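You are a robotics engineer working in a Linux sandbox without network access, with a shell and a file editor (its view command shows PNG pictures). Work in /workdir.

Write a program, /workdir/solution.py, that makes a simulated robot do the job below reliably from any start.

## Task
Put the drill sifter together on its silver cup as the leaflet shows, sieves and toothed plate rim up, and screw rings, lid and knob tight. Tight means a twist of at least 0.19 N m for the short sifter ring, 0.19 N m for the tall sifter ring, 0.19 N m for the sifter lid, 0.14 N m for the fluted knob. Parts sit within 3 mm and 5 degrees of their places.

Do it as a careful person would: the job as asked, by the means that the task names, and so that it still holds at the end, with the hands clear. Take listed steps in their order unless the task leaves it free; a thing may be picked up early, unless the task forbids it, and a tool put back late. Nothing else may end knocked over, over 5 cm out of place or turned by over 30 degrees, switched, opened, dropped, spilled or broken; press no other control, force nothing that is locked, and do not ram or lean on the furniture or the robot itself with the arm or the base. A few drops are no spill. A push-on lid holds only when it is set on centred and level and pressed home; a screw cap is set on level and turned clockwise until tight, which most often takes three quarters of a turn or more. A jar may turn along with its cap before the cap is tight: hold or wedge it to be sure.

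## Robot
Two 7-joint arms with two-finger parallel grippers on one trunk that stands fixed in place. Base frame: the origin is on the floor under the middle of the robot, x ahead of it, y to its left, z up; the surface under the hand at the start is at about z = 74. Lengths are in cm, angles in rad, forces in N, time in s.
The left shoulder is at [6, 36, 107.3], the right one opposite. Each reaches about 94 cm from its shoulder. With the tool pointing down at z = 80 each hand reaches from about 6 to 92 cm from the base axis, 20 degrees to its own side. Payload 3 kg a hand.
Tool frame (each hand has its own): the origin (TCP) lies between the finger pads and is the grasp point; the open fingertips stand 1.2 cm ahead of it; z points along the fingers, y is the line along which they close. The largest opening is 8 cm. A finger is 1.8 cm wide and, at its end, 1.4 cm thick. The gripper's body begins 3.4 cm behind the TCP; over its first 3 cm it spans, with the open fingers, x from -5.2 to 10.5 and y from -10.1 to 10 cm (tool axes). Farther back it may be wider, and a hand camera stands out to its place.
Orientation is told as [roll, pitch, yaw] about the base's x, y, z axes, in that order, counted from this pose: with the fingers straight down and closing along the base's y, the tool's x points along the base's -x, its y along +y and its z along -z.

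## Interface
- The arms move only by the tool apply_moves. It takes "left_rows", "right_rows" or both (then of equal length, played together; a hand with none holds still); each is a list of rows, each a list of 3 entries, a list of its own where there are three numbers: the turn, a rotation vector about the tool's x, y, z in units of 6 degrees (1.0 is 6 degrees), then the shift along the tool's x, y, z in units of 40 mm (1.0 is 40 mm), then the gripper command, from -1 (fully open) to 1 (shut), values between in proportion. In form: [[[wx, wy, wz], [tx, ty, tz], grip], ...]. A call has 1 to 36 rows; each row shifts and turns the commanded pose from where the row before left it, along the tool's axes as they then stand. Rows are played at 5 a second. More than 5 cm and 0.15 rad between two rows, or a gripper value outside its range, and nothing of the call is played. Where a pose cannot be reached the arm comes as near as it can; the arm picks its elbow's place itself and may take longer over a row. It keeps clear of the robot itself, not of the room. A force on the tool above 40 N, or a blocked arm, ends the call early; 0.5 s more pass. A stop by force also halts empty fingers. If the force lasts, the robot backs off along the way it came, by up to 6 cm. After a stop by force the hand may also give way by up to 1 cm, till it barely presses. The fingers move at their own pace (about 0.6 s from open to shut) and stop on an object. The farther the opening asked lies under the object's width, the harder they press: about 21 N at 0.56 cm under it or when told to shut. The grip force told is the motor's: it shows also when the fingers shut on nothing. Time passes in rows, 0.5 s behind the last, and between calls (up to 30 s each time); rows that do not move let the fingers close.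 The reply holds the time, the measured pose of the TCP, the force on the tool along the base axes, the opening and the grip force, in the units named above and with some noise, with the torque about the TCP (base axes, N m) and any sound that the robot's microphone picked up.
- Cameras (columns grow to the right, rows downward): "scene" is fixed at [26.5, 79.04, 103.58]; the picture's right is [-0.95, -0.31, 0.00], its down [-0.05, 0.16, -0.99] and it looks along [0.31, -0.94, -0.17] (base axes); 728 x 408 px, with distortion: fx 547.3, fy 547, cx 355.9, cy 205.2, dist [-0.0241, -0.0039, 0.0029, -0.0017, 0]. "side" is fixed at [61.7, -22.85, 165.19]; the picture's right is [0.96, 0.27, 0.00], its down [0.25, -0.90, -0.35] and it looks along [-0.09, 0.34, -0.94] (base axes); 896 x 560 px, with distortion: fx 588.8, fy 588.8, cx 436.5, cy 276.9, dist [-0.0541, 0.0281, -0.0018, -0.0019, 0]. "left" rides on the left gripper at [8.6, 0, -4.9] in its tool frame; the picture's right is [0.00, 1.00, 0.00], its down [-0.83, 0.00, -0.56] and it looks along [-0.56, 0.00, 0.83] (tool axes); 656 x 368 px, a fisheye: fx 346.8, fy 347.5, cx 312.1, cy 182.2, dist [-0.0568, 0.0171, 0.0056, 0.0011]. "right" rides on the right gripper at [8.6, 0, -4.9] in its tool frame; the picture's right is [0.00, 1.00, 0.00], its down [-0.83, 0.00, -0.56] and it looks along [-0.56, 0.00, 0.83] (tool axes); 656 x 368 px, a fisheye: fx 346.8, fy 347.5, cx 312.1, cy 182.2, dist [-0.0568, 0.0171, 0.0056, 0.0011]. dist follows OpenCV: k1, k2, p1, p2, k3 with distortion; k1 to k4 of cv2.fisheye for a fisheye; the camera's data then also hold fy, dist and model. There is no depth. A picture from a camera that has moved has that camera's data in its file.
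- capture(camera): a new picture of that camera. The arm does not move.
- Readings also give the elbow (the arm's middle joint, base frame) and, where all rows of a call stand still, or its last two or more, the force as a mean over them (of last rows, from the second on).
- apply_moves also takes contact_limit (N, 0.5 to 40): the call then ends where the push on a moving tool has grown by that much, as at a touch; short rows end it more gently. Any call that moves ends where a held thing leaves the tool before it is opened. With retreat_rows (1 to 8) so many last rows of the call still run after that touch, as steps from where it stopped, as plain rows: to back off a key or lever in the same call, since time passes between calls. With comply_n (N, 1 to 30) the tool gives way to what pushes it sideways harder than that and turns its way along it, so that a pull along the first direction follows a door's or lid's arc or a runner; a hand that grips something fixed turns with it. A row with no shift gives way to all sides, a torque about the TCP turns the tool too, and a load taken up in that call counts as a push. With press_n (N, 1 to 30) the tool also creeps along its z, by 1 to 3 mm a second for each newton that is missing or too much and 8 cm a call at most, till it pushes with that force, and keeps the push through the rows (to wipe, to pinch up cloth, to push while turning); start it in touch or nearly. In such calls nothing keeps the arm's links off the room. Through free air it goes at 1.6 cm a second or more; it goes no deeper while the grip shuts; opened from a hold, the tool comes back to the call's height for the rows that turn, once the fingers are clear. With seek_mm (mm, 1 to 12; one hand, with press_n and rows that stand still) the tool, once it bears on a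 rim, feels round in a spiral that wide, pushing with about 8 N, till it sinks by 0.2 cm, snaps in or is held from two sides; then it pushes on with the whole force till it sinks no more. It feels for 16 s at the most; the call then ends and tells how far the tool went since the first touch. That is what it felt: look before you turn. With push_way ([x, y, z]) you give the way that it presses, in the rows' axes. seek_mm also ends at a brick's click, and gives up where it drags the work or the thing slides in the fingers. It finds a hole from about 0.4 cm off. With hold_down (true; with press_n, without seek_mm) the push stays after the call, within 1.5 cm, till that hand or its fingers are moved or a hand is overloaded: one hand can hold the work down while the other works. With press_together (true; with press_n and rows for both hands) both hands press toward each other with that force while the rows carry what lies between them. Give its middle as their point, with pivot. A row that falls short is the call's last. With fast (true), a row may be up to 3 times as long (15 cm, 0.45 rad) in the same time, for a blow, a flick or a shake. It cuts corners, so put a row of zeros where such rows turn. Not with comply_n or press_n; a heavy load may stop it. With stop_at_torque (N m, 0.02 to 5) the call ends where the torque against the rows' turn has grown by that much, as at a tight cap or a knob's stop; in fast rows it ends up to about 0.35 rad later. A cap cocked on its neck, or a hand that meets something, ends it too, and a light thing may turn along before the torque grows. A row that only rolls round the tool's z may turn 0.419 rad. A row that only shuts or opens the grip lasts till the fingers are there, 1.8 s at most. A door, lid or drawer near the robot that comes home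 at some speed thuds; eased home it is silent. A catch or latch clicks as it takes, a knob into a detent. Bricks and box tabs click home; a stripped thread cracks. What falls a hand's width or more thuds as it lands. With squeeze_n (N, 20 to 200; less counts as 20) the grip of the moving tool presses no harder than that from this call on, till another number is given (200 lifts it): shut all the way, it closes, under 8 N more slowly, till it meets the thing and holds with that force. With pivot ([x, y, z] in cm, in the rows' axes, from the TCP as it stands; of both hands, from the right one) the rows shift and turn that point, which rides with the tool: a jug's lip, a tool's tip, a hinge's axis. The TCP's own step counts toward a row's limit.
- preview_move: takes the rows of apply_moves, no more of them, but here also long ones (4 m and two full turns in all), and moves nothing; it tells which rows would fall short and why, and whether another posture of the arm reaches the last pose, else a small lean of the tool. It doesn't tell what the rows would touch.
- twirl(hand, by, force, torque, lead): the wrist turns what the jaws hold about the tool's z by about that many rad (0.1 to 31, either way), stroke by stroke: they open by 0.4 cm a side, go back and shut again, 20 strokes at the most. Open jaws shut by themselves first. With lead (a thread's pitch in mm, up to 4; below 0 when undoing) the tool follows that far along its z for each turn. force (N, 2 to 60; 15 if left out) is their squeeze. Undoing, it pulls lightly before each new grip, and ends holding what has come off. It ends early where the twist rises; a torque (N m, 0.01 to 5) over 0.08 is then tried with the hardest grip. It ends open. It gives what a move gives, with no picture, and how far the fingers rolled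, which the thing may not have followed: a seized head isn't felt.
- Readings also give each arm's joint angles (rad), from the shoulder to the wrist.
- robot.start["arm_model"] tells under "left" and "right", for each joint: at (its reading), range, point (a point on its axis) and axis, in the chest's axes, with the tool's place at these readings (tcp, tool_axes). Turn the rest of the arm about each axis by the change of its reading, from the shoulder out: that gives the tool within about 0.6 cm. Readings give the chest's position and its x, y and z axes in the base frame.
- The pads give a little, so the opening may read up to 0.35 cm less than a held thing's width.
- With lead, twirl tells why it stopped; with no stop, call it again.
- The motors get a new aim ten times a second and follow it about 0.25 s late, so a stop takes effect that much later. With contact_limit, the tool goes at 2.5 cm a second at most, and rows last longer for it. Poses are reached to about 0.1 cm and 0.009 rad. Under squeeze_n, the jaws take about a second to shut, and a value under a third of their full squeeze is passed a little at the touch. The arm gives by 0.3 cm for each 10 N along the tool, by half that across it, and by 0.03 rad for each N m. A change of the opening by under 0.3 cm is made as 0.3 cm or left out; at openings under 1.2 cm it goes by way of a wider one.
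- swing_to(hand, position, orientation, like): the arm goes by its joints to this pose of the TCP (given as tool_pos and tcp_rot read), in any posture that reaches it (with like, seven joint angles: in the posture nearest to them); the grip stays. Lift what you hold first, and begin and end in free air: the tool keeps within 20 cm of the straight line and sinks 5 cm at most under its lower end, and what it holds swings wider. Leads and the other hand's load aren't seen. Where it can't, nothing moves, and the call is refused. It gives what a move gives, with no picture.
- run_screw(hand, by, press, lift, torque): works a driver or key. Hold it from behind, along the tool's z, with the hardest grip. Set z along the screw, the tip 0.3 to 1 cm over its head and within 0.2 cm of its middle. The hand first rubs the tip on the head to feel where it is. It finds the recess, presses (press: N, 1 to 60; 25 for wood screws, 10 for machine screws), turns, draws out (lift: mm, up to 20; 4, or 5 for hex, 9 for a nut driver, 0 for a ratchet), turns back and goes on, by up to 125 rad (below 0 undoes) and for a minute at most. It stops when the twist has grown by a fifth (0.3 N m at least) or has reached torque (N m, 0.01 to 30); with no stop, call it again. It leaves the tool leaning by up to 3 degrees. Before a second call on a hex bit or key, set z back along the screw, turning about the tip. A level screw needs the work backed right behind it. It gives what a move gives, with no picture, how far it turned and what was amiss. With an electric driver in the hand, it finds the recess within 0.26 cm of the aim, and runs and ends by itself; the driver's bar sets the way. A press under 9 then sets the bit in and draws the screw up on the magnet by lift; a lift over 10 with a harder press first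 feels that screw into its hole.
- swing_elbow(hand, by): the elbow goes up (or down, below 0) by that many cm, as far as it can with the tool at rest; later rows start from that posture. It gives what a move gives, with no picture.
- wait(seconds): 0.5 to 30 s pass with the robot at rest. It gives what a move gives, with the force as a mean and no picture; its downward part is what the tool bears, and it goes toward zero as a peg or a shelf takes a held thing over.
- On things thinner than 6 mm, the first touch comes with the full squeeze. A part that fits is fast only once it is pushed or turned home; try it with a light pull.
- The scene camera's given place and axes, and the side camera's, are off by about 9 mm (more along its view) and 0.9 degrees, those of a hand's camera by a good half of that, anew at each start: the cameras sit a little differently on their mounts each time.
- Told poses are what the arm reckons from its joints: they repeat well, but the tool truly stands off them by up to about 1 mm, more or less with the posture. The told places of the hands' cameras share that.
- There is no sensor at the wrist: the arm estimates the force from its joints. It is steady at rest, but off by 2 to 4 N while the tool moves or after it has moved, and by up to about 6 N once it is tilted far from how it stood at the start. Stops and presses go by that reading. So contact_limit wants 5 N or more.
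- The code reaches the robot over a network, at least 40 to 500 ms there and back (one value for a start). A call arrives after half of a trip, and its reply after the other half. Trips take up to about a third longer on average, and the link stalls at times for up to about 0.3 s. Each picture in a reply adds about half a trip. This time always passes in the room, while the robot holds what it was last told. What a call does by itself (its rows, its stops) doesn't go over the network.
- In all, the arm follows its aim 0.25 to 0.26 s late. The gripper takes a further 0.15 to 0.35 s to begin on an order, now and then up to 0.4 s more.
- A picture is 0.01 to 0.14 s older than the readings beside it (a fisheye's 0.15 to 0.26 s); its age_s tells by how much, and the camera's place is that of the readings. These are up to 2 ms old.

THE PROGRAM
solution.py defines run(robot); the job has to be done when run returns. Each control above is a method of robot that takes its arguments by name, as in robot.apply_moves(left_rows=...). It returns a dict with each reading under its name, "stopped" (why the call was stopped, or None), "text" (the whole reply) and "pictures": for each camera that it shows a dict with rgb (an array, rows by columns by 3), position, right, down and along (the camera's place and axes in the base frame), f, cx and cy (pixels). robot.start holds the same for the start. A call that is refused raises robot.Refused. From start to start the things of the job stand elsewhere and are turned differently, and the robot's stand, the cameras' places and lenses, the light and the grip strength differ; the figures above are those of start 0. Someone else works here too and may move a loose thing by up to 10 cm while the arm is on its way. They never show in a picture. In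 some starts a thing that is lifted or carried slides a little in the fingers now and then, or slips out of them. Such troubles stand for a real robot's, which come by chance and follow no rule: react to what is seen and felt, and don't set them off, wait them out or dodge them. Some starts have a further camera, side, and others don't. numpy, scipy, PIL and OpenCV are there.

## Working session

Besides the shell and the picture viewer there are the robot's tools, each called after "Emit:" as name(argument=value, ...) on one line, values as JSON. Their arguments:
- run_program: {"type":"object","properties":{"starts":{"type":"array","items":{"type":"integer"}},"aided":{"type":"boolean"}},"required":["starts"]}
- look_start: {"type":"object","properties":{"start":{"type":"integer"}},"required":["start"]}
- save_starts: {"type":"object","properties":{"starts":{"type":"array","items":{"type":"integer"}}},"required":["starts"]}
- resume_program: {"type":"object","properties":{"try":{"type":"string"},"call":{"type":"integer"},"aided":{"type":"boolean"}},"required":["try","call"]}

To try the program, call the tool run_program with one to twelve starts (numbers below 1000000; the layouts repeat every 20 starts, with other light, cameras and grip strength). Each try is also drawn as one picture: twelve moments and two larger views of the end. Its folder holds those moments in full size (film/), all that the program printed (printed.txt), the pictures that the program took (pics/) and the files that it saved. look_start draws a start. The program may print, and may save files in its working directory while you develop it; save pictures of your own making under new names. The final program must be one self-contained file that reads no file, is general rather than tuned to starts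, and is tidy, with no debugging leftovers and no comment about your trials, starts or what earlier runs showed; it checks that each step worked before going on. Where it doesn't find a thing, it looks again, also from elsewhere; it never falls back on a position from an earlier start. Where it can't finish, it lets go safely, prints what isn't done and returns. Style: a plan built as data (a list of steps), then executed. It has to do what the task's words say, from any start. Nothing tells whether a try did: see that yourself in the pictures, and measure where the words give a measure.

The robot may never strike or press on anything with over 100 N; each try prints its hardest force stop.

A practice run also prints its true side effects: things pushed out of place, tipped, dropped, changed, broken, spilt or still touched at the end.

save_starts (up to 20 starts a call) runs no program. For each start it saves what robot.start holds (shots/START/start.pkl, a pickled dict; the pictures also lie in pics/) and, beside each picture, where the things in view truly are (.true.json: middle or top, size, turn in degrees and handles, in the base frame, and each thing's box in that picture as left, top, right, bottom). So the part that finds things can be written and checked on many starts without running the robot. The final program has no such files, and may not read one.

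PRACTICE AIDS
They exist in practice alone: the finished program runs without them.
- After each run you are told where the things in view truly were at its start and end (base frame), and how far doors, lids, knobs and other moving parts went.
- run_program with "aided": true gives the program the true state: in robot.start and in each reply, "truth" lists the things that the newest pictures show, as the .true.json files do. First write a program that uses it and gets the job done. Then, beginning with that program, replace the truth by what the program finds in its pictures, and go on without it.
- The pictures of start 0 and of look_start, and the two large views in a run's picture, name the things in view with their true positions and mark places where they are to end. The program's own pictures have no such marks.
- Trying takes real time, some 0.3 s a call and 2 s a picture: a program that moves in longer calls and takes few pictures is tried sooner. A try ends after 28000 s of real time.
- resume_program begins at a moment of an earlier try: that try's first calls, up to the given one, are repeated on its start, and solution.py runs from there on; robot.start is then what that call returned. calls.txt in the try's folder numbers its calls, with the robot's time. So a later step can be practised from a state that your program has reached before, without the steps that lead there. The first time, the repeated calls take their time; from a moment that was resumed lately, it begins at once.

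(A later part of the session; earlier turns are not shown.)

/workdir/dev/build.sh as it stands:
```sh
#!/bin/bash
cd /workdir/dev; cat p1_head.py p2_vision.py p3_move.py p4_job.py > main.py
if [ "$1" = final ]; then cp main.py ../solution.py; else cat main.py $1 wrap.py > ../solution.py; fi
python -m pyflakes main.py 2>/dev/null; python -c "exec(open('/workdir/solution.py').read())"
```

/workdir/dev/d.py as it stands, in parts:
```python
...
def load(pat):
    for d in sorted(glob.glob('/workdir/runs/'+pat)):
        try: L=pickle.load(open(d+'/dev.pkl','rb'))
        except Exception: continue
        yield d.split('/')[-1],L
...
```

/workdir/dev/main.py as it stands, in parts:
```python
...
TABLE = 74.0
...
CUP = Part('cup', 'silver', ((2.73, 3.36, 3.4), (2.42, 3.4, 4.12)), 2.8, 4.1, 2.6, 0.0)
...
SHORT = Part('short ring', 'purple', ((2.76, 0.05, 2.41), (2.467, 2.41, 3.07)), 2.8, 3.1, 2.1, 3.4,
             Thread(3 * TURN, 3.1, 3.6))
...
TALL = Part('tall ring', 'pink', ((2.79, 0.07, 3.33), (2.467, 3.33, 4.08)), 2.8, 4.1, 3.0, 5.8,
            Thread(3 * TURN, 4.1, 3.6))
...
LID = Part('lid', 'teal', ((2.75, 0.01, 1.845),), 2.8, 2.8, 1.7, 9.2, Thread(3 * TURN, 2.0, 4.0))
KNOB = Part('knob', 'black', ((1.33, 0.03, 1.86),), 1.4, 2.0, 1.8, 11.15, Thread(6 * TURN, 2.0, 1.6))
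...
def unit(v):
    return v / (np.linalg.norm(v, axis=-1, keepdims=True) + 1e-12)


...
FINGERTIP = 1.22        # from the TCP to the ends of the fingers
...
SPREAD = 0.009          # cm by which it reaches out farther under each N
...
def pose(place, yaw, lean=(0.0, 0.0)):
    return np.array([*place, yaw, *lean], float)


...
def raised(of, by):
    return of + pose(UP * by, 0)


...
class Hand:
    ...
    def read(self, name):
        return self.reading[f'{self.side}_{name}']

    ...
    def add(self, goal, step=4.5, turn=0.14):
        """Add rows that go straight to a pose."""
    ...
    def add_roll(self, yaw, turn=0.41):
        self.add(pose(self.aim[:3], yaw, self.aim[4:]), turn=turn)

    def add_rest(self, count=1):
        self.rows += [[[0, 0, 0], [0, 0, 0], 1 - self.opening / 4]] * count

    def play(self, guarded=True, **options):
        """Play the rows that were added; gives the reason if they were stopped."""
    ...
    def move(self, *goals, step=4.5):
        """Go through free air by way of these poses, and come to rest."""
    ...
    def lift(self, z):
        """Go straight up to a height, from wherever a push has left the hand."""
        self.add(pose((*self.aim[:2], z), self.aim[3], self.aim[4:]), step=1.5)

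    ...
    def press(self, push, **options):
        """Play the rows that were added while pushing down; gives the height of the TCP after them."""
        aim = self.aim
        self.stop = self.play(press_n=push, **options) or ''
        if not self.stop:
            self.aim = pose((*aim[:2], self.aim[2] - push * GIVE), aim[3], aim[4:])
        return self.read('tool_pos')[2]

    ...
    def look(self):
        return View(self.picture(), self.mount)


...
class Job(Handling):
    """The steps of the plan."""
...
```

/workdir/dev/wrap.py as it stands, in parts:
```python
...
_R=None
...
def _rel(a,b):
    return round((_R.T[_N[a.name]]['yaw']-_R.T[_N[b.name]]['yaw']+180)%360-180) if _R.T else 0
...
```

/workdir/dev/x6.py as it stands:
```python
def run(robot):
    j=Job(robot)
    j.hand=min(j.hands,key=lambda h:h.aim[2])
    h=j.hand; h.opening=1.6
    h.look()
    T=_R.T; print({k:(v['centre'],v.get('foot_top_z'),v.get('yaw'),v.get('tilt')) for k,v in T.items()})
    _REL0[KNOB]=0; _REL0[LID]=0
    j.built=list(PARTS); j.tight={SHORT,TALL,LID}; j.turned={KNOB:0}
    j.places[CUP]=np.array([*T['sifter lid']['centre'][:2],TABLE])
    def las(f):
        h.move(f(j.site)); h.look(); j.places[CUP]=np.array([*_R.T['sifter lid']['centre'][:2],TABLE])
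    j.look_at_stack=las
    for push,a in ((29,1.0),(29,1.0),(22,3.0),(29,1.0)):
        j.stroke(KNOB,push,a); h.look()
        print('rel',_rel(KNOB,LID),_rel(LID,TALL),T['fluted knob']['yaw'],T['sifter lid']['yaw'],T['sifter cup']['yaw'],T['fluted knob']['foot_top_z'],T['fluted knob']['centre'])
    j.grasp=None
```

```bash
cd /workdir/dev; python - <<'EOF'
s=open('x6.py').read()
s=s.replace("    for push,a in","    def rels(): print('RELS knob/lid',_rel(KNOB,LID),'lid/tall',_rel(LID,TALL),'tall/short',_rel(TALL,SHORT),'short/cup',_rel(SHORT,CUP),'cupyaw',T['sifter cup']['yaw'],'z',T['fluted knob']['centre'][2])\n    rels()\n    for push,a in")
i=s.index("        print('rel'"); k=s.index("\n",i)
s=s[:i]+"        rels()"+s[k:]
open('x6.py','w').write(s)
EOF
./build.sh x6.py; tail -n 4 ../runs/037_start116/calls.txt; echo; tail -n 4 ../runs/037_start119/calls.txt
```

```text
322 670.3 s apply_moves
323 671.5 s apply_moves
324 673.0 s apply_moves
325 676.1 s apply_moves

338 682.7 s apply_moves
339 683.9 s apply_moves
340 685.4 s apply_moves
341 689.6 s apply_moves
```

Emit:
resume_program(try="037_start116", call=323, aided=true)

```text
start 116: the program ran to its end; ended at 719 s after 29 calls; force stops 0; side effects: none; picture: runs/038_start116/film.png
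truly, at the start (base frame, cm): sifter cup middle [59.8, -15.5, 76.0], turned -47.0 degrees; fine sieve middle [73.5, -24.0, 74.6], turned 117.0 degrees; coarse sieve middle [42.1, 16.5, 74.6], turned 18.0 degrees; toothed plate middle [61.7, 12.5, 74.6], turned 139.0 degrees; short sifter ring middle [47.3, -6.8, 75.5], turned -148.0 degrees; tall sifter ring middle [52.0, 15.8, 76.0], turned 84.0 degrees; sifter lid middle [55.4, 2.8, 75.4], turned -29.0 degrees; fluted knob middle [67.6, 5.1, 75.0], turned -179.0 degrees; leaflet middle [82.2, 2.6, 87.3], turned -90.0 degrees
truly, at the end (base frame, cm): sifter cup middle [59.9, -15.6, 76.0], turned 11.0 degrees; fine sieve middle [59.9, -15.6, 78.2], turned -125.0 degrees; coarse sieve middle [59.9, -15.6, 80.6], turned -162.0 degrees; toothed plate middle [59.9, -15.6, 84.0], turned -3.0 degrees; short sifter ring middle [59.9, -15.6, 79.0], turned -78.0 degrees; tall sifter ring middle [59.9, -15.6, 81.9], turned -111.0 degrees; sifter lid middle [59.9, -15.6, 84.6], turned -168.0 degrees; fluted knob middle [59.9, -15.6, 86.2], turned 132.0 degrees; leaflet middle [82.2, 2.6, 87.3], turned -90.0 degrees
END knob-60 lid-57 ['cup', 'fine ', 'short', 'coars', 'tall ', 'tooth', 'lid', 'knob'] troubles 0
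```

Emit:
resume_program(try="037_start119", call=339, aided=true)

```text
start 119: the program ran to its end; ended at 730 s after 29 calls; force stops 0; side effects: none; picture: runs/039_start119/film.png
truly, at the start (base frame, cm): sifter cup middle [57.1, -5.3, 76.0], turned -52.0 degrees; fine sieve middle [66.2, 1.8, 74.6], turned 27.0 degrees; coarse sieve middle [68.1, 11.3, 74.6], turned -47.0 degrees; toothed plate middle [69.2, 29.5, 74.6], turned 167.0 degrees; short sifter ring middle [53.0, 33.2, 75.5], turned -162.0 degrees; tall sifter ring middle [67.2, 20.4, 76.0], turned 134.0 degrees; sifter lid middle [51.9, 5.0, 75.4], turned 0.0 degrees; fluted knob middle [59.6, 16.8, 75.0], turned -124.0 degrees; leaflet middle [86.9, 13.0, 87.3], turned -90.0 degrees
truly, at the end (base frame, cm): sifter cup middle [59.2, -8.0, 76.0], turned 112.0 degrees; fine sieve middle [59.2, -8.0, 78.2], turned 138.0 degrees; coarse sieve middle [59.2, -8.0, 80.6], turned -173.0 degrees; toothed plate middle [59.2, -7.9, 84.0], turned 124.0 degrees; short sifter ring middle [59.2, -8.0, 79.0], turned 4.0 degrees; tall sifter ring middle [59.2, -8.0, 81.9], turned 23.0 degrees; sifter lid middle [59.2, -8.0, 84.6], turned -60.0 degrees; fluted knob middle [59.2, -8.0, 86.1], turned -162.0 degrees; leaflet middle [86.9, 13.0, 87.3], turned -90.0 degrees; teal t-shirt middle [62.6, -51.0, 76.4], its own corners (two of the hem, then the upper outer ends) [[61.9, -48.0, 74.1], [60.7, -50.2, 74.1], [64.9, -55.9, 74.1], [54.6, -49.4, 74.7]], the middle of its top edge [68.7, -50.9, 75.0], 23% lying open
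END knob-102 lid-83 ['cup', 'fine ', 'short', 'coars', 'tall ', 'tooth', 'lid', 'knob'] troubles 0
```

View /workdir/runs/037_start122/film.png

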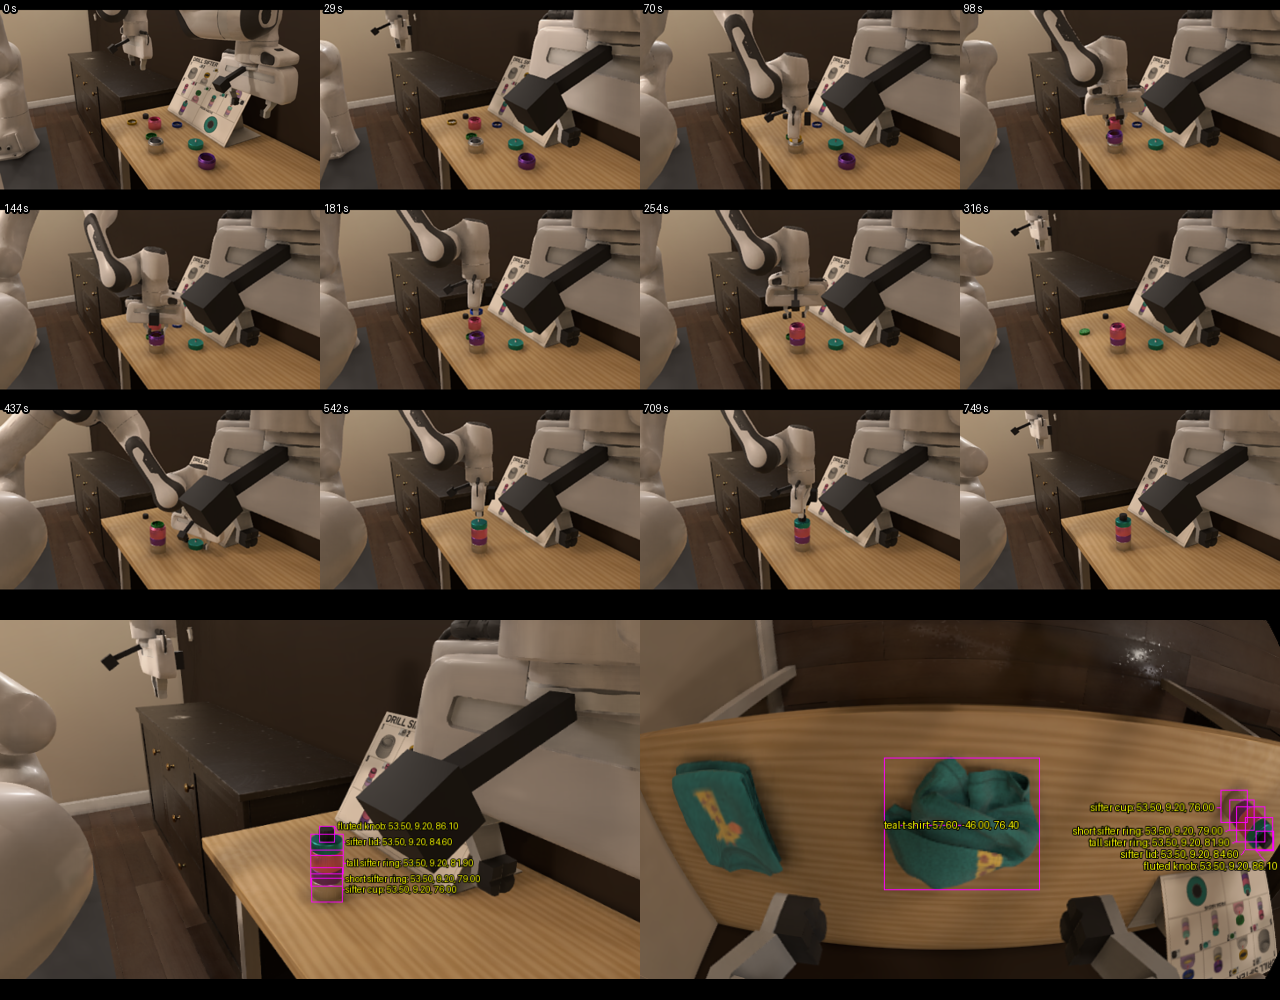

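View /workdir/runs/037_start123/film.png

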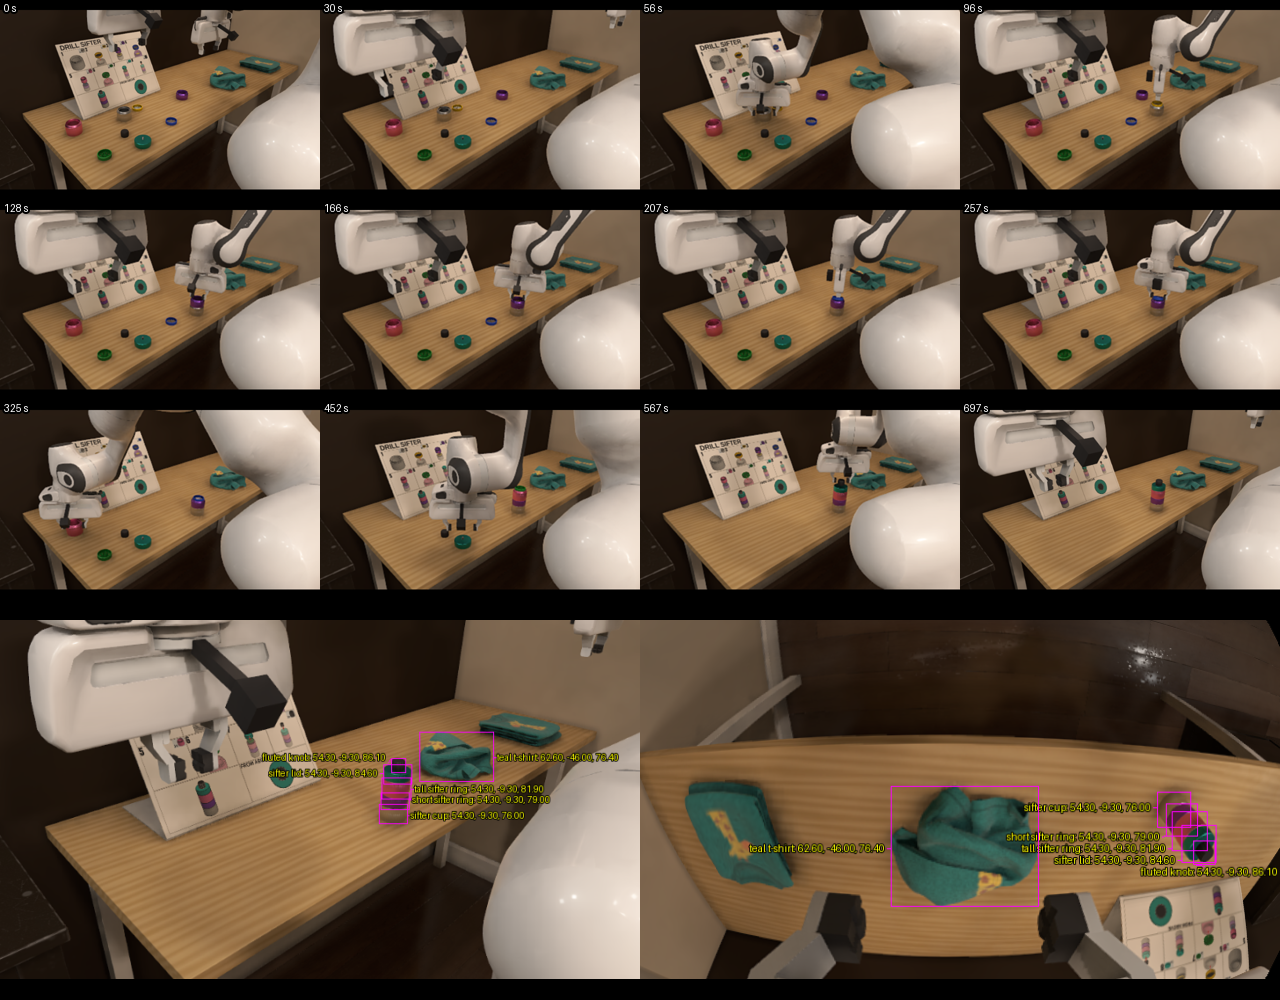

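```bash
cd /workdir; for r in 038_start116 039_start119; do echo $r; grep RELS runs/$r/dev.txt; done; cd dev; ./build.sh final; cmp ../solution.py old/sol_034.py && echo restored; ls ../runs/037_start122/pics | wc -l; ls ../runs/037_start122/pics | sed -n 1,400p | grep png | tr '\n' ' '; grep -n capture ../runs/037_start122/calls.txt | awk '{print $1,$2}' | tr '\n' ';'
```

```text
038_start116
RELS knob/lid -57 lid/tall -57 tall/short -33 short/cup -89 cupyaw 76.0 z 86.2
RELS knob/lid -58 lid/tall -57 tall/short -33 short/cup -89 cupyaw 72.0 z 86.2
RELS knob/lid -59 lid/tall -56 tall/short -33 short/cup -90 cupyaw 60.0 z 86.2
RELS knob/lid -60 lid/tall -56 tall/short -33 short/cup -90 cupyaw 30.0 z 86.2
RELS knob/lid -60 lid/tall -57 tall/short -33 short/cup -89 cupyaw 11.0 z 86.2
039_start119
RELS knob/lid -96 lid/tall -83 tall/short 19 short/cup -108 cupyaw 135.0 z 86.2
RELS knob/lid -100 lid/tall -83 tall/short 19 short/cup -108 cupyaw 131.0 z 86.1
RELS knob/lid -101 lid/tall -84 tall/short 19 short/cup -107 cupyaw 129.0 z 86.1
RELS knob/lid -101 lid/tall -84 tall/short 20 short/cup -108 cupyaw 114.0 z 86.1
RELS knob/lid -102 lid/tall -83 tall/short 19 short/cup -108 cupyaw 112.0 z 86.1
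restored
208
000_left.png 000_right.png 000_scene.png 000_side.png 003_left.png 006_left.png 008_left.png 010_left.png 013_left.png 015_left.png 018_left.png 020_left.png 022_left.png 026_right.png 029_right.png 031_right.png 033_right.png 036_right.png 040_left.png 043_left.png 048_left.png 056_left.png 058_left.png 060_left.png 065_left.png 071_left.png 075_left.png 082_left.png 090_left.png 098_left.png 105_left.png 112_left.png 119_left.png 125_left.png 127_left.png 132_left.png 137_left.png 140_left.png 142_left.png 144_left.png 149_left.png 154_left.png 158_left.png 165_left.png 172_left.png 179_left.png 185_left.png 192_left.png 198_left.png 204_left.png 206_left.png 214_left.png 216_left.png 218_left.png 220_left.png 224_right.png 226_right.png 228_right.png 230_right.png 233_right.png 235_right.png 256_left.png 258_left.png 260_left.png 262_left.png 264_left.png 266_left.png 269_left.png 273_left.png 278_left.png 280_left.png 282_left.png 287_left.png 292_left.png 295_left.png 302_left.png 308_left.png 315_left.png 321_left.png 327_left.png 334_left.png 339_left.png 341_left.png 345_left.png 351_left.png 354_left.png 360_left.png 367_left.png 373_left.png 379_left.png 386_left.png 392_left.png 399_left.png 405_left.png 411_left.png 417_left.png 424_left.png 430_left.png 436_left.png 442_left.png 449_left.png 455_left.png 461_left.png 467_left.png 3:3 4.2;5:5 5.9;7:7 8.7;9:9 10.4;11:11 15.4;13:13 18.3;15:15 21.3;17:17 23.0;19:19 25.8;22:22 34.1;24:24 37.7;26:26 40.6;28:28 42.4;30:30 45.2;33:33 54.3;35:35 56.8;39:39 64.6;45:45 76.0;47:47 77.2;49:49 79.5;53:53 87.5;58:58 95.9;61:61 98.9;67:67 111.8;73:73 124.9;79:79 138.0;85:85 148.3;91:91 155.4;97:97 164.7;102:102 171.3;104:104 173.6;108:108 181.1;113:113 190.2;115:115 191.5;117:117 193.8;119:119 195.9;123:123 203.9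;128:128 212.6;131:131 215.7;137:137 229.4;143:143 242.5;149:149 255.3;155:155 265.6;161:161 273.0;167:167 282.1;172:172 288.8;174:174 292.1;181:181 304.9;183:183 306.5;185:185 309.3;187:187 311.0;190:190 320.9;192:192 324.2;194:194 327.8;196:196 330.1;198:198 333.3;200:200 338.8;218:218 391.7;220:220 395.0;222:222 398.5;224:224 400.8;226:226 404.4;228:228 410.7;230:230 413.1;234:234 420.5;239:239 429.5;241:241 430.8;243:243 433.8;247:247 441.7;252:252 450.2;255:255 453.2;261:261 465.9;267:267 480.0;273:273 492.8;279:279 503.1;285:285 511.3;291:291 520.6;296:296 527.6;298:298 530.5;302:302 538.8;307:307 547.4;310:310 550.4;316:316 562.0;322:322 575.6;328:328 588.6;334:334 596.3;340:340 609.2;346:346 624.0;352:352 637.5;358:358 650.4;364:364 659.8;370:370 666.9;376:376 676.2;382:382 686.2;388:388 693.6;394:394 703.0;400:400 712.8;406:406 723.8;412:412 731.0;418:418 740.0;
```

```bash
cd /workdir/dev; cat ../runs/037_start122/pics/056_left.json | head -c 700; echo; cat > u41.py <<'EOF'
import glob,json,cv2,numpy as np
tiles=[]
for run in [f'034_start{s}' for s in range(100,112)]+[f'037_start{s}' for s in range(112,124)]:
    row=[]
    pics=sorted(p for p in glob.glob(f'../runs/{run}/pics/*.json') if 'true' not in p and ('left' in p or 'right' in p))
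    for top,hue in ((78.8,(18,35)),(81.2,(100,125)),(84.6,(45,75))):
        best=None
        for p in pics:
            d=json.load(open(p)); z=d['position'][2]
            if abs(z-(top+5+4.9))<0.2 and abs(d['along'][2]+0.83)<0.03:
                im=cv2.imread(p[:-5]+'.png'); c=im[90:250,232:392]
                best=(p,c) if best is None or True else best
        t=cv2.resize(best[1],(140,140)) if best else np.zeros((140,140,3),np.uint8)
        row.append(t)
    r=np.hstack(row); cv2.putText(r,run[-3:],(2,14),0,.5,(255,255,255),1); tiles.append(r)
cv2.imwrite('../view/discs.png',np.vstack([np.hstack(tiles[i:i+3]) for i in range(0,24,3)]))
EOF
python u41.py
cat > x7.py <<'EOF'
def run(robot):
    j=Job(robot)
    j.hand=h=min(j.hands,key=lambda h:h.aim[2])
    h.opening=1.6; h.look(); T=_R.T
    site=np.array(T['sifter lid']['centre'][:2]); face=TABLE+KNOB.seat+2.0+FINGERTIP; push=29
    yaw=h.aim[3]
    h.move(pose((*site,face+2.5),yaw)); print('free',h.read('moment'))
    h.add(pose((*site,face+.5),yaw),step=.5); h.add(raised(h.aim,-.5-.02*push),step=.3); aim=h.aim
    if not h.play(contact_limit=push): h.aim=aim
    inward=unit(h.shoulder-site)*SPREAD*push
    h.add(h.aim+pose((*inward,0),0),step=SPREAD*push/2); h.add_rest(3); h.press(push); h.look()
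    def show(i): print('STEP',i,'Mz',h.read('moment')[2],'Fz',h.read('wrist_force')[2],'knob/lid',_rel(KNOB,LID),'lid/tall',_rel(LID,TALL),'cup',T['sifter cup']['yaw'])
    show(-1)
    for i in range(14):
        h.add_roll(h.aim[3]-0.02); h.add_rest(3); h.press(push); h.look(); show(i)
    h.lift(face+2.5); h.play()
EOF
./build.sh x7.py
```

```text
{"position": [42.82, 13.19, 89.35], "right": [0.5202, 0.854, 0.0006], "down": [0.7062, -0.4306, 0.562], "along": [0.4802, -0.2919, -0.8272], "f": 346.8, "cx": 312.1, "cy": 182.2, "fy": 347.5, "dist": [-0.0568, 0.0171, 0.0056, 0.0011], "model": "fisheye", "age_s": 0.244}
```

Emit:
resume_program(try="037_start119", call=339, aided=true)

```text
start 119: the program ran to its end; ended at 723 s after 34 calls; force stops 0; side effects: none; picture: runs/040_start119/film.png
truly, at the start (base frame, cm): sifter cup middle [57.1, -5.3, 76.0], turned -52.0 degrees; fine sieve middle [66.2, 1.8, 74.6], turned 27.0 degrees; coarse sieve middle [68.1, 11.3, 74.6], turned -47.0 degrees; toothed plate middle [69.2, 29.5, 74.6], turned 167.0 degrees; short sifter ring middle [53.0, 33.2, 75.5], turned -162.0 degrees; tall sifter ring middle [67.2, 20.4, 76.0], turned 134.0 degrees; sifter lid middle [51.9, 5.0, 75.4], turned 0.0 degrees; fluted knob middle [59.6, 16.8, 75.0], turned -124.0 degrees; leaflet middle [86.9, 13.0, 87.3], turned -90.0 degrees
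truly, at the end (base frame, cm): sifter cup middle [58.9, -8.7, 76.0], turned 128.0 degrees; short sifter ring middle [58.9, -8.7, 79.0], turned 20.0 degrees; tall sifter ring middle [58.9, -8.7, 81.9], turned 40.0 degrees; sifter lid middle [58.9, -8.7, 84.6], turned -44.0 degrees; fluted knob middle [58.9, -8.7, 86.2], turned -140.0 degrees; leaflet middle [86.9, 13.0, 87.3], turned -90.0 degrees; teal t-shirt middle [62.6, -51.0, 76.4], its own corners (two of the hem, then the upper outer ends) [[61.9, -48.0, 74.1], [60.7, -50.2, 74.1], [64.9, -55.9, 74.1], [54.6, -49.4, 74.7]], the middle of its top edge [68.7, -50.9, 75.0], 23% lying open
END ['cup'] troubles 0
```

```bash
cd /workdir; cat runs/040_start119/dev.txt | cut -c1-200; cd dev; ./build.sh final; cmp ../solution.py old/sol_034.py && echo restored
```

```text
free [0.25, 0.03, -0.05]
STEP -1 Mz 0.17 Fz 29.1 knob/lid -96 lid/tall -83 cup 135.0
STEP 0 Mz 0.19 Fz 28.6 knob/lid -95 lid/tall -84 cup 134.0
STEP 1 Mz 0.1 Fz 29.1 knob/lid -95 lid/tall -84 cup 134.0
STEP 2 Mz 0.17 Fz 28.4 knob/lid -96 lid/tall -83 cup 133.0
STEP 3 Mz 0.09 Fz 27.9 knob/lid -95 lid/tall -84 cup 133.0
STEP 4 Mz 0.15 Fz 29.0 knob/lid -96 lid/tall -83 cup 133.0
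STEP 5 Mz 0.15 Fz 28.7 knob/lid -95 lid/tall -84 cup 132.0
STEP 6 Mz 0.08 Fz 28.9 knob/lid -96 lid/tall -83 cup 132.0
STEP 7 Mz 0.03 Fz 29.4 knob/lid -96 lid/tall -84 cup 131.0
STEP 8 Mz 0.02 Fz 28.8 knob/lid -96 lid/tall -83 cup 131.0
STEP 9 Mz 0.05 Fz 29.3 knob/lid -96 lid/tall -84 cup 130.0
STEP 10 Mz 0.04 Fz 29.1 knob/lid -96 lid/tall -83 cup 130.0
STEP 11 Mz 0.06 Fz 28.1 knob/lid -96 lid/tall -84 cup 129.0
STEP 12 Mz 0.11 Fz 29.0 knob/lid -96 lid/tall -84 cup 129.0
STEP 13 Mz 0.09 Fz 29.0 knob/lid -96 lid/tall -84 cup 128.0
END ['cup']
restored
```

View /workdir/view/discs.png

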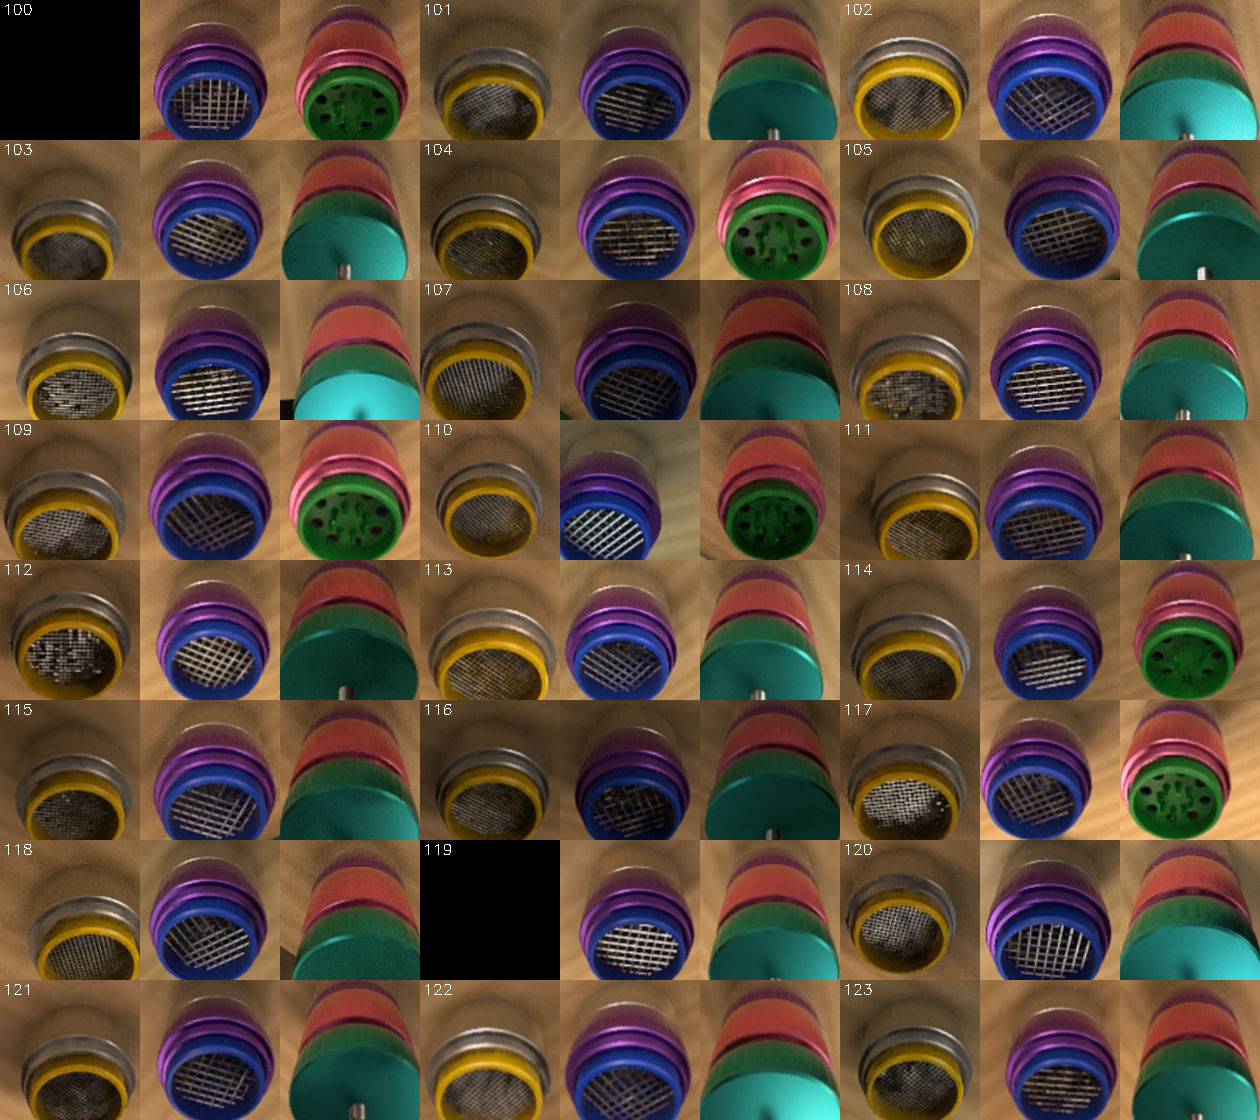

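```bash
cd /workdir/dev; cat > u41.py <<'EOF'
import glob,json,cv2,numpy as np
tiles=[]
def pick(run,top,hue):
    best=None
    for p in sorted(p for p in glob.glob(f'../runs/{run}/pics/*.json') if 'true' not in p and ('left' in p or 'right' in p)):
        d=json.load(open(p)); z=d['position'][2]
        if -0.5<z-(top+5+4.9)<1.3 and abs(d['along'][2]+0.83)<0.05:
            im=cv2.imread(p[:-5]+'.png'); c=im[105:285,222:402]; h=cv2.cvtColor(c,cv2.COLOR_BGR2HSV)
            m=((h[...,0]>=hue[0])&(h[...,0]<=hue[1])&(h[...,1]>170)).mean()
            teal=((h[...,0]>=80)&(h[...,0]<=95)&(h[...,1]>150)).mean()
            if m>0.05 and teal<0.02: best=c
    return cv2.resize(best,(150,150)) if best is not None else np.zeros((150,150,3),np.uint8)
runs=[f'034_start{s}' for s in range(100,112)]+[f'037_start{s}' for s in range(112,124)]
for run in runs:
    t=pick(run,84.6,(45,72)); cv2.putText(t,run[-3:],(2,14),0,.5,(255,255,255),1); tiles.append(t)
for run in ('034_start100','037_start119'):
    t=pick(run,78.8,(18,30)); cv2.putText(t,run[-3:],(2,14),0,.5,(255,255,255),1); tiles.append(t)
tiles+=[np.zeros_like(t)]*2
cv2.imwrite('../view/discs.png',np.vstack([np.hstack(tiles[i:i+7]) for i in range(0,28,7)]))
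EOF
python u41.py
cat > x7.py <<'EOF'
def run(robot):
    j=Job(robot)
    j.hand=h=min(j.hands,key=lambda h:h.aim[2])
    h.opening=1.6; h.look(); T=_R.T
    face=TABLE+KNOB.seat+2.0+FINGERTIP; push=29
    yaw=h.aim[3]+0.3
    def show(i): print('STEP',i,'Mz',h.read('moment')[2],'Fz',h.read('wrist_force')[2],'knob/lid',_rel(KNOB,LID),'lid/tall',_rel(LID,TALL),'cup',T['sifter cup']['yaw'],'rolled',round(yaw-h.aim[3],2),h.stop[:90])
    for limit in (0.10,0.14,0.18,0.22,0.26,0.30):
        site=np.array(T['sifter lid']['centre'][:2])
        h.move(pose((*site,face+2.5),yaw))
        h.add(pose((*site,face+.5),yaw),step=.5); h.add(raised(h.aim,-.5-.02*push),step=.3); aim=h.aim
        if not h.play(contact_limit=push): h.aim=aim
        inward=unit(h.shoulder-site)*SPREAD*push
        h.add(h.aim+pose((*inward,0),0),step=SPREAD*push/2); h.add_rest(3); h.press(push); m=h.read('moment')[2]
        h.add_roll(yaw-0.7,0.02); h.press(push,stop_at_torque=limit); h.look(); show((limit,m))
        h.lift(face+2.5); h.play()
EOF
./build.sh x7.py
```

```text
(no output)
```

Emit:
resume_program(try="037_start119", call=339, aided=true)

```text
start 119: the program ran to its end; ended at 762 s after 37 calls; force stops 0; side effects: none; picture: runs/041_start119/film.png
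truly, at the start (base frame, cm): sifter cup middle [57.1, -5.3, 76.0], turned -52.0 degrees; fine sieve middle [66.2, 1.8, 74.6], turned 27.0 degrees; coarse sieve middle [68.1, 11.3, 74.6], turned -47.0 degrees; toothed plate middle [69.2, 29.5, 74.6], turned 167.0 degrees; short sifter ring middle [53.0, 33.2, 75.5], turned -162.0 degrees; tall sifter ring middle [67.2, 20.4, 76.0], turned 134.0 degrees; sifter lid middle [51.9, 5.0, 75.4], turned 0.0 degrees; fluted knob middle [59.6, 16.8, 75.0], turned -124.0 degrees; leaflet middle [86.9, 13.0, 87.3], turned -90.0 degrees
truly, at the end (base frame, cm): sifter cup middle [59.5, -9.0, 76.0], turned 115.0 degrees; short sifter ring middle [59.5, -9.0, 79.0], turned 8.0 degrees; tall sifter ring middle [59.5, -9.0, 81.9], turned 27.0 degrees; sifter lid middle [59.5, -9.0, 84.6], turned -57.0 degrees; fluted knob middle [59.5, -9.0, 86.1], turned -158.0 degrees; leaflet middle [86.9, 13.0, 87.3], turned -90.0 degrees; teal t-shirt middle [62.6, -51.0, 76.4], its own corners (two of the hem, then the upper outer ends) [[61.9, -48.0, 74.1], [60.7, -50.2, 74.1], [64.9, -55.9, 74.1], [54.6, -49.4, 74.7]], the middle of its top edge [68.7, -50.9, 75.0], 23% lying open
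END ['cup'] troubles 0
```

```bash
cd /workdir; cat runs/041_start119/dev.txt | cut -c1-250; cd dev; ./build.sh final; cmp ../solution.py old/sol_034.py && echo restored
```

```text
STEP (0.1, 0.06) Mz 0.07 Fz 3.2 knob/lid -96 lid/tall -83 cup 134.0 rolled 0.01 stopped in row 2 (left hand): the torque grew by the amount asked; the commanded pose is n
STEP (0.14, 0.0) Mz 0.04 Fz 3.2 knob/lid -95 lid/tall -84 cup 134.0 rolled 0.01 stopped in row 2 (left hand): the torque grew by the amount asked; the commanded pose is n
STEP (0.18, 0.09) Mz 0.05 Fz 4.6 knob/lid -95 lid/tall -84 cup 133.0 rolled 0.11 stopped in row 8 (left hand): the torque grew by the amount asked; the commanded pose is n
STEP (0.22, 0.13) Mz 0.05 Fz 1.6 knob/lid -95 lid/tall -84 cup 133.0 rolled 0.02 stopped in row 3 (left hand): the torque grew by the amount asked; the commanded pose is n
STEP (0.26, 0.19) Mz 0.18 Fz 3.5 knob/lid -101 lid/tall -84 cup 126.0 rolled 0.57 stopped in row 31 (left hand): the torque grew by the amount asked; the commanded pose is 
STEP (0.3, 0.07) Mz 0.15 Fz 29.2 knob/lid -101 lid/tall -84 cup 115.0 rolled 0.7 
END ['cup']
restored
```

View /workdir/view/discs.png

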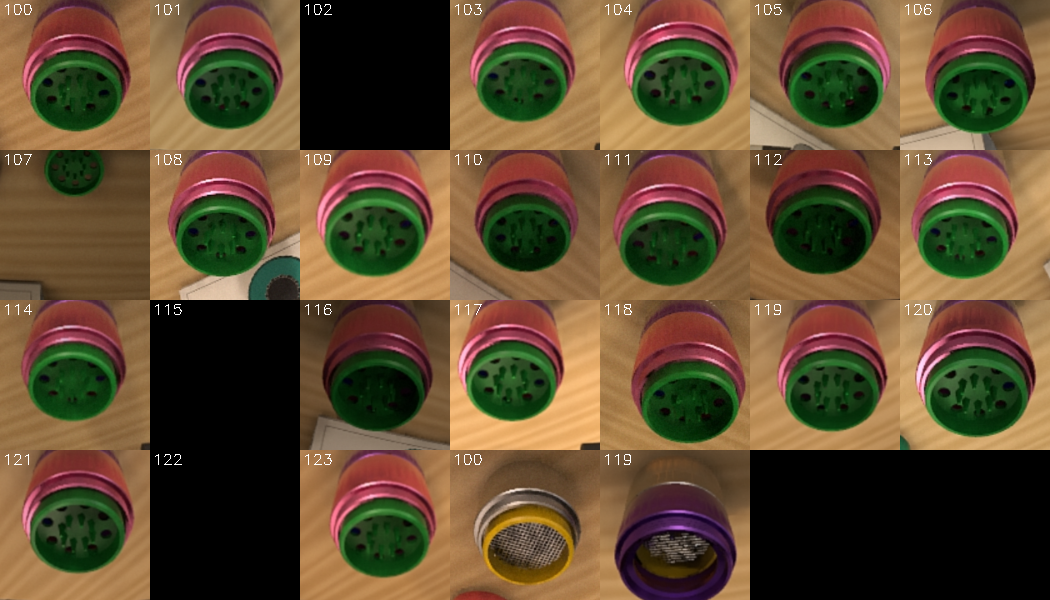

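```bash
cd /workdir/dev; grep -l -i knob e*.py x*.py t*.py; for f in e*.py x[1-4].py; do echo "== $f: $(wc -l < $f)"; done; ls ../runs | sed 's/_start.*//' | uniq -c | tr '\n' ';'; echo; for r in ../runs/032_start*; do tail -n 1 $r/dev.txt; done; grep -h -A40 "PUT knob" ../runs/032_start1*/dev.txt | grep -E "s29|DONE" | cut -c1-130 | head -40
```

```text
e1.py
e4.py
e5.py
e6.py
x1.py
x4.py
x6.py
x7.py
t1.py
== e1.py: 22
== e2.py: 36
== e3.py: 13
== e4.py: 26
== e5.py: 31
== e6.py: 44
== ed.py: 3
== x1.py: 27
== x2.py: 34
== x3.py: 7
== x4.py: 57
      1 002;      1 003;      1 004;      1 005;      1 006;      1 007;      1 008;      1 009;      1 010;      1 011;      1 012;      1 013;      1 014;      1 015;      1 016;      1 017;      4 018;     12 019;      6 020;      3 021;      8 022;      6 023;      4 024;     12 025;      1 026;      1 027;      5 028;      5 029;      8 030;     12 031;     12 032;     12 033;     12 034;      1 035;      1 036;     12 037;      1 038;      1 039;      1 040;      1 041;
END shor+5 tall+5 lid+8 knob+4 ['cup', 'fine ', 'short', 'coars', 'tall ', 'tooth', 'lid', 'knob']
END shor+0 tall+2 lid+7 knob+0 ['cup', 'fine ', 'short', 'coars', 'tall ', 'tooth', 'lid', 'knob']
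END shor+2 tall+6 lid+7 knob+0 ['cup', 'fine ', 'short', 'coars', 'tall ', 'tooth', 'lid', 'knob']
END ['cup']
END shor+5 tall+6 lid+10 knob-1 ['cup', 'fine ', 'short', 'coars', 'tall ', 'tooth', 'lid', 'knob']
END shor+4 tall+5 lid+6 knob+0 ['cup', 'fine ', 'short', 'coars', 'tall ', 'tooth', 'lid', 'knob']
END shor+1 tall+5 lid+9 knob+4 ['cup', 'fine ', 'short', 'coars', 'tall ', 'tooth', 'lid', 'knob']
END shor+4 tall+5 lid+7 knob+1 ['cup', 'fine ', 'short', 'coars', 'tall ', 'tooth', 'lid', 'knob']
END shor+2 tall+5 lid+6 knob+0 ['cup', 'fine ', 'short', 'coars', 'tall ', 'tooth', 'lid', 'knob']
END shor+6 tall+6 lid+6 knob+13 ['cup', 'fine ', 'short', 'coars', 'tall ', 'tooth', 'lid', 'knob']
END shor+0 tall+7 lid+6 knob+0 ['cup', 'fine ', 'short', 'coars', 'tall ', 'tooth', 'lid', 'knob']
END shor+6 tall+5 lid+6 knob-12 ['cup', 'fine ', 'short', 'coars', 'tall ', 'tooth', 'lid', 'knob']
[334 t590]   s29 a1.0 r0.07 h-0.02 turned37.8 knob+8 e [0.1, -0.1] cupyaw 120.0 0.21 T
[340 t599]   s29 a1.0 r1.00 h-0.04 turned38.8 knob+4 e [0.1, -0.1] cupyaw 119.0  
[346 t607]   s29 a1.0 r0.21 h-0.02 turned39.0 knob+4 e [0.1, -0.1] cupyaw 119.0 0.21 T
[346 t607] DONE knob[51.8, 14.7] z85.1 t0 y48 shor+5 tall+5 lid+8 knob+4 site [51.68, 14.78] cup[51.8, 14.7] z74.0 t0 y119
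[356 t637]   s29 a1.0 r1.00 h-0.12 turned38.7 knob+5 e [0.4, 0.6] cupyaw 129.0 0.21 
[362 t645]   s29 a1.0 r0.01 h-0.05 turned38.7 knob+5 e [0.1, 0.2] cupyaw 129.0 0.21 T
[368 t654]   s29 a1.0 r1.00 h-0.11 turned39.7 knob+4 e [0.4, 0.8] cupyaw 113.0  
[374 t663]   s29 a1.0 r0.90 h-0.07 turned40.6 knob+0 e [0.3, 0.6] cupyaw 101.0 0.21 T
[380 t674]   s29 a1.0 r1.00 h-0.12 turned41.6 knob+0 e [0.2, 0.6] cupyaw 90.0 0.21 
[386 t681]   s29 a1.0 r0.11 h-0.07 turned41.7 knob+0 e [0.1, 0.2] cupyaw 89.0 0.21 T
[392 t690]   s29 a1.0 r1.00 h-0.12 turned42.7 knob+1 e [0.4, 0.8] cupyaw 73.0  
[398 t698]   s29 a1.0 r0.02 h-0.07 turned42.7 knob+0 e [0.0, 0.2] cupyaw 72.0 0.21 T
[398 t698] DONE knob[66.2, -14.6] z85.1 t0 y119 shor+0 tall+2 lid+7 knob+0 site [66.16, -14.79] cup[66.2, -14.6] z74.0 t0 y72
```

```bash
cd /workdir/dev; cat > u42.py <<'EOF'
import glob,json,cv2,numpy as np
rows=[]
for run in ('034_start102','034_start107','037_start115','037_start122'):
    got=[]
    for p in sorted(p for p in glob.glob(f'../runs/{run}/pics/*.json') if 'true' not in p and ('left' in p or 'right' in p)):
        d=json.load(open(p)); z=d['position'][2]
        if -0.5<z-94.5<1.3:
            c=cv2.imread(p[:-5]+'.png')[105:285,222:402]; h=cv2.cvtColor(c,cv2.COLOR_BGR2HSV)
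            got.append((((h[...,0]>=40)&(h[...,0]<=74)&(h[...,1]>120)).mean(),p[-14:-5],c))
    got=sorted(got,key=lambda g:-g[0])[:2]
    for m,n,c in got:
        c=c.copy(); cv2.putText(c,run[-3:]+' '+n,(2,14),0,.5,(255,255,255),1); rows.append(c)
cv2.imwrite('../view/discs.png',np.vstack([np.hstack(rows[:4]),np.hstack(rows[4:])]))
EOF
python u42.py
```

```text
(no output)
```

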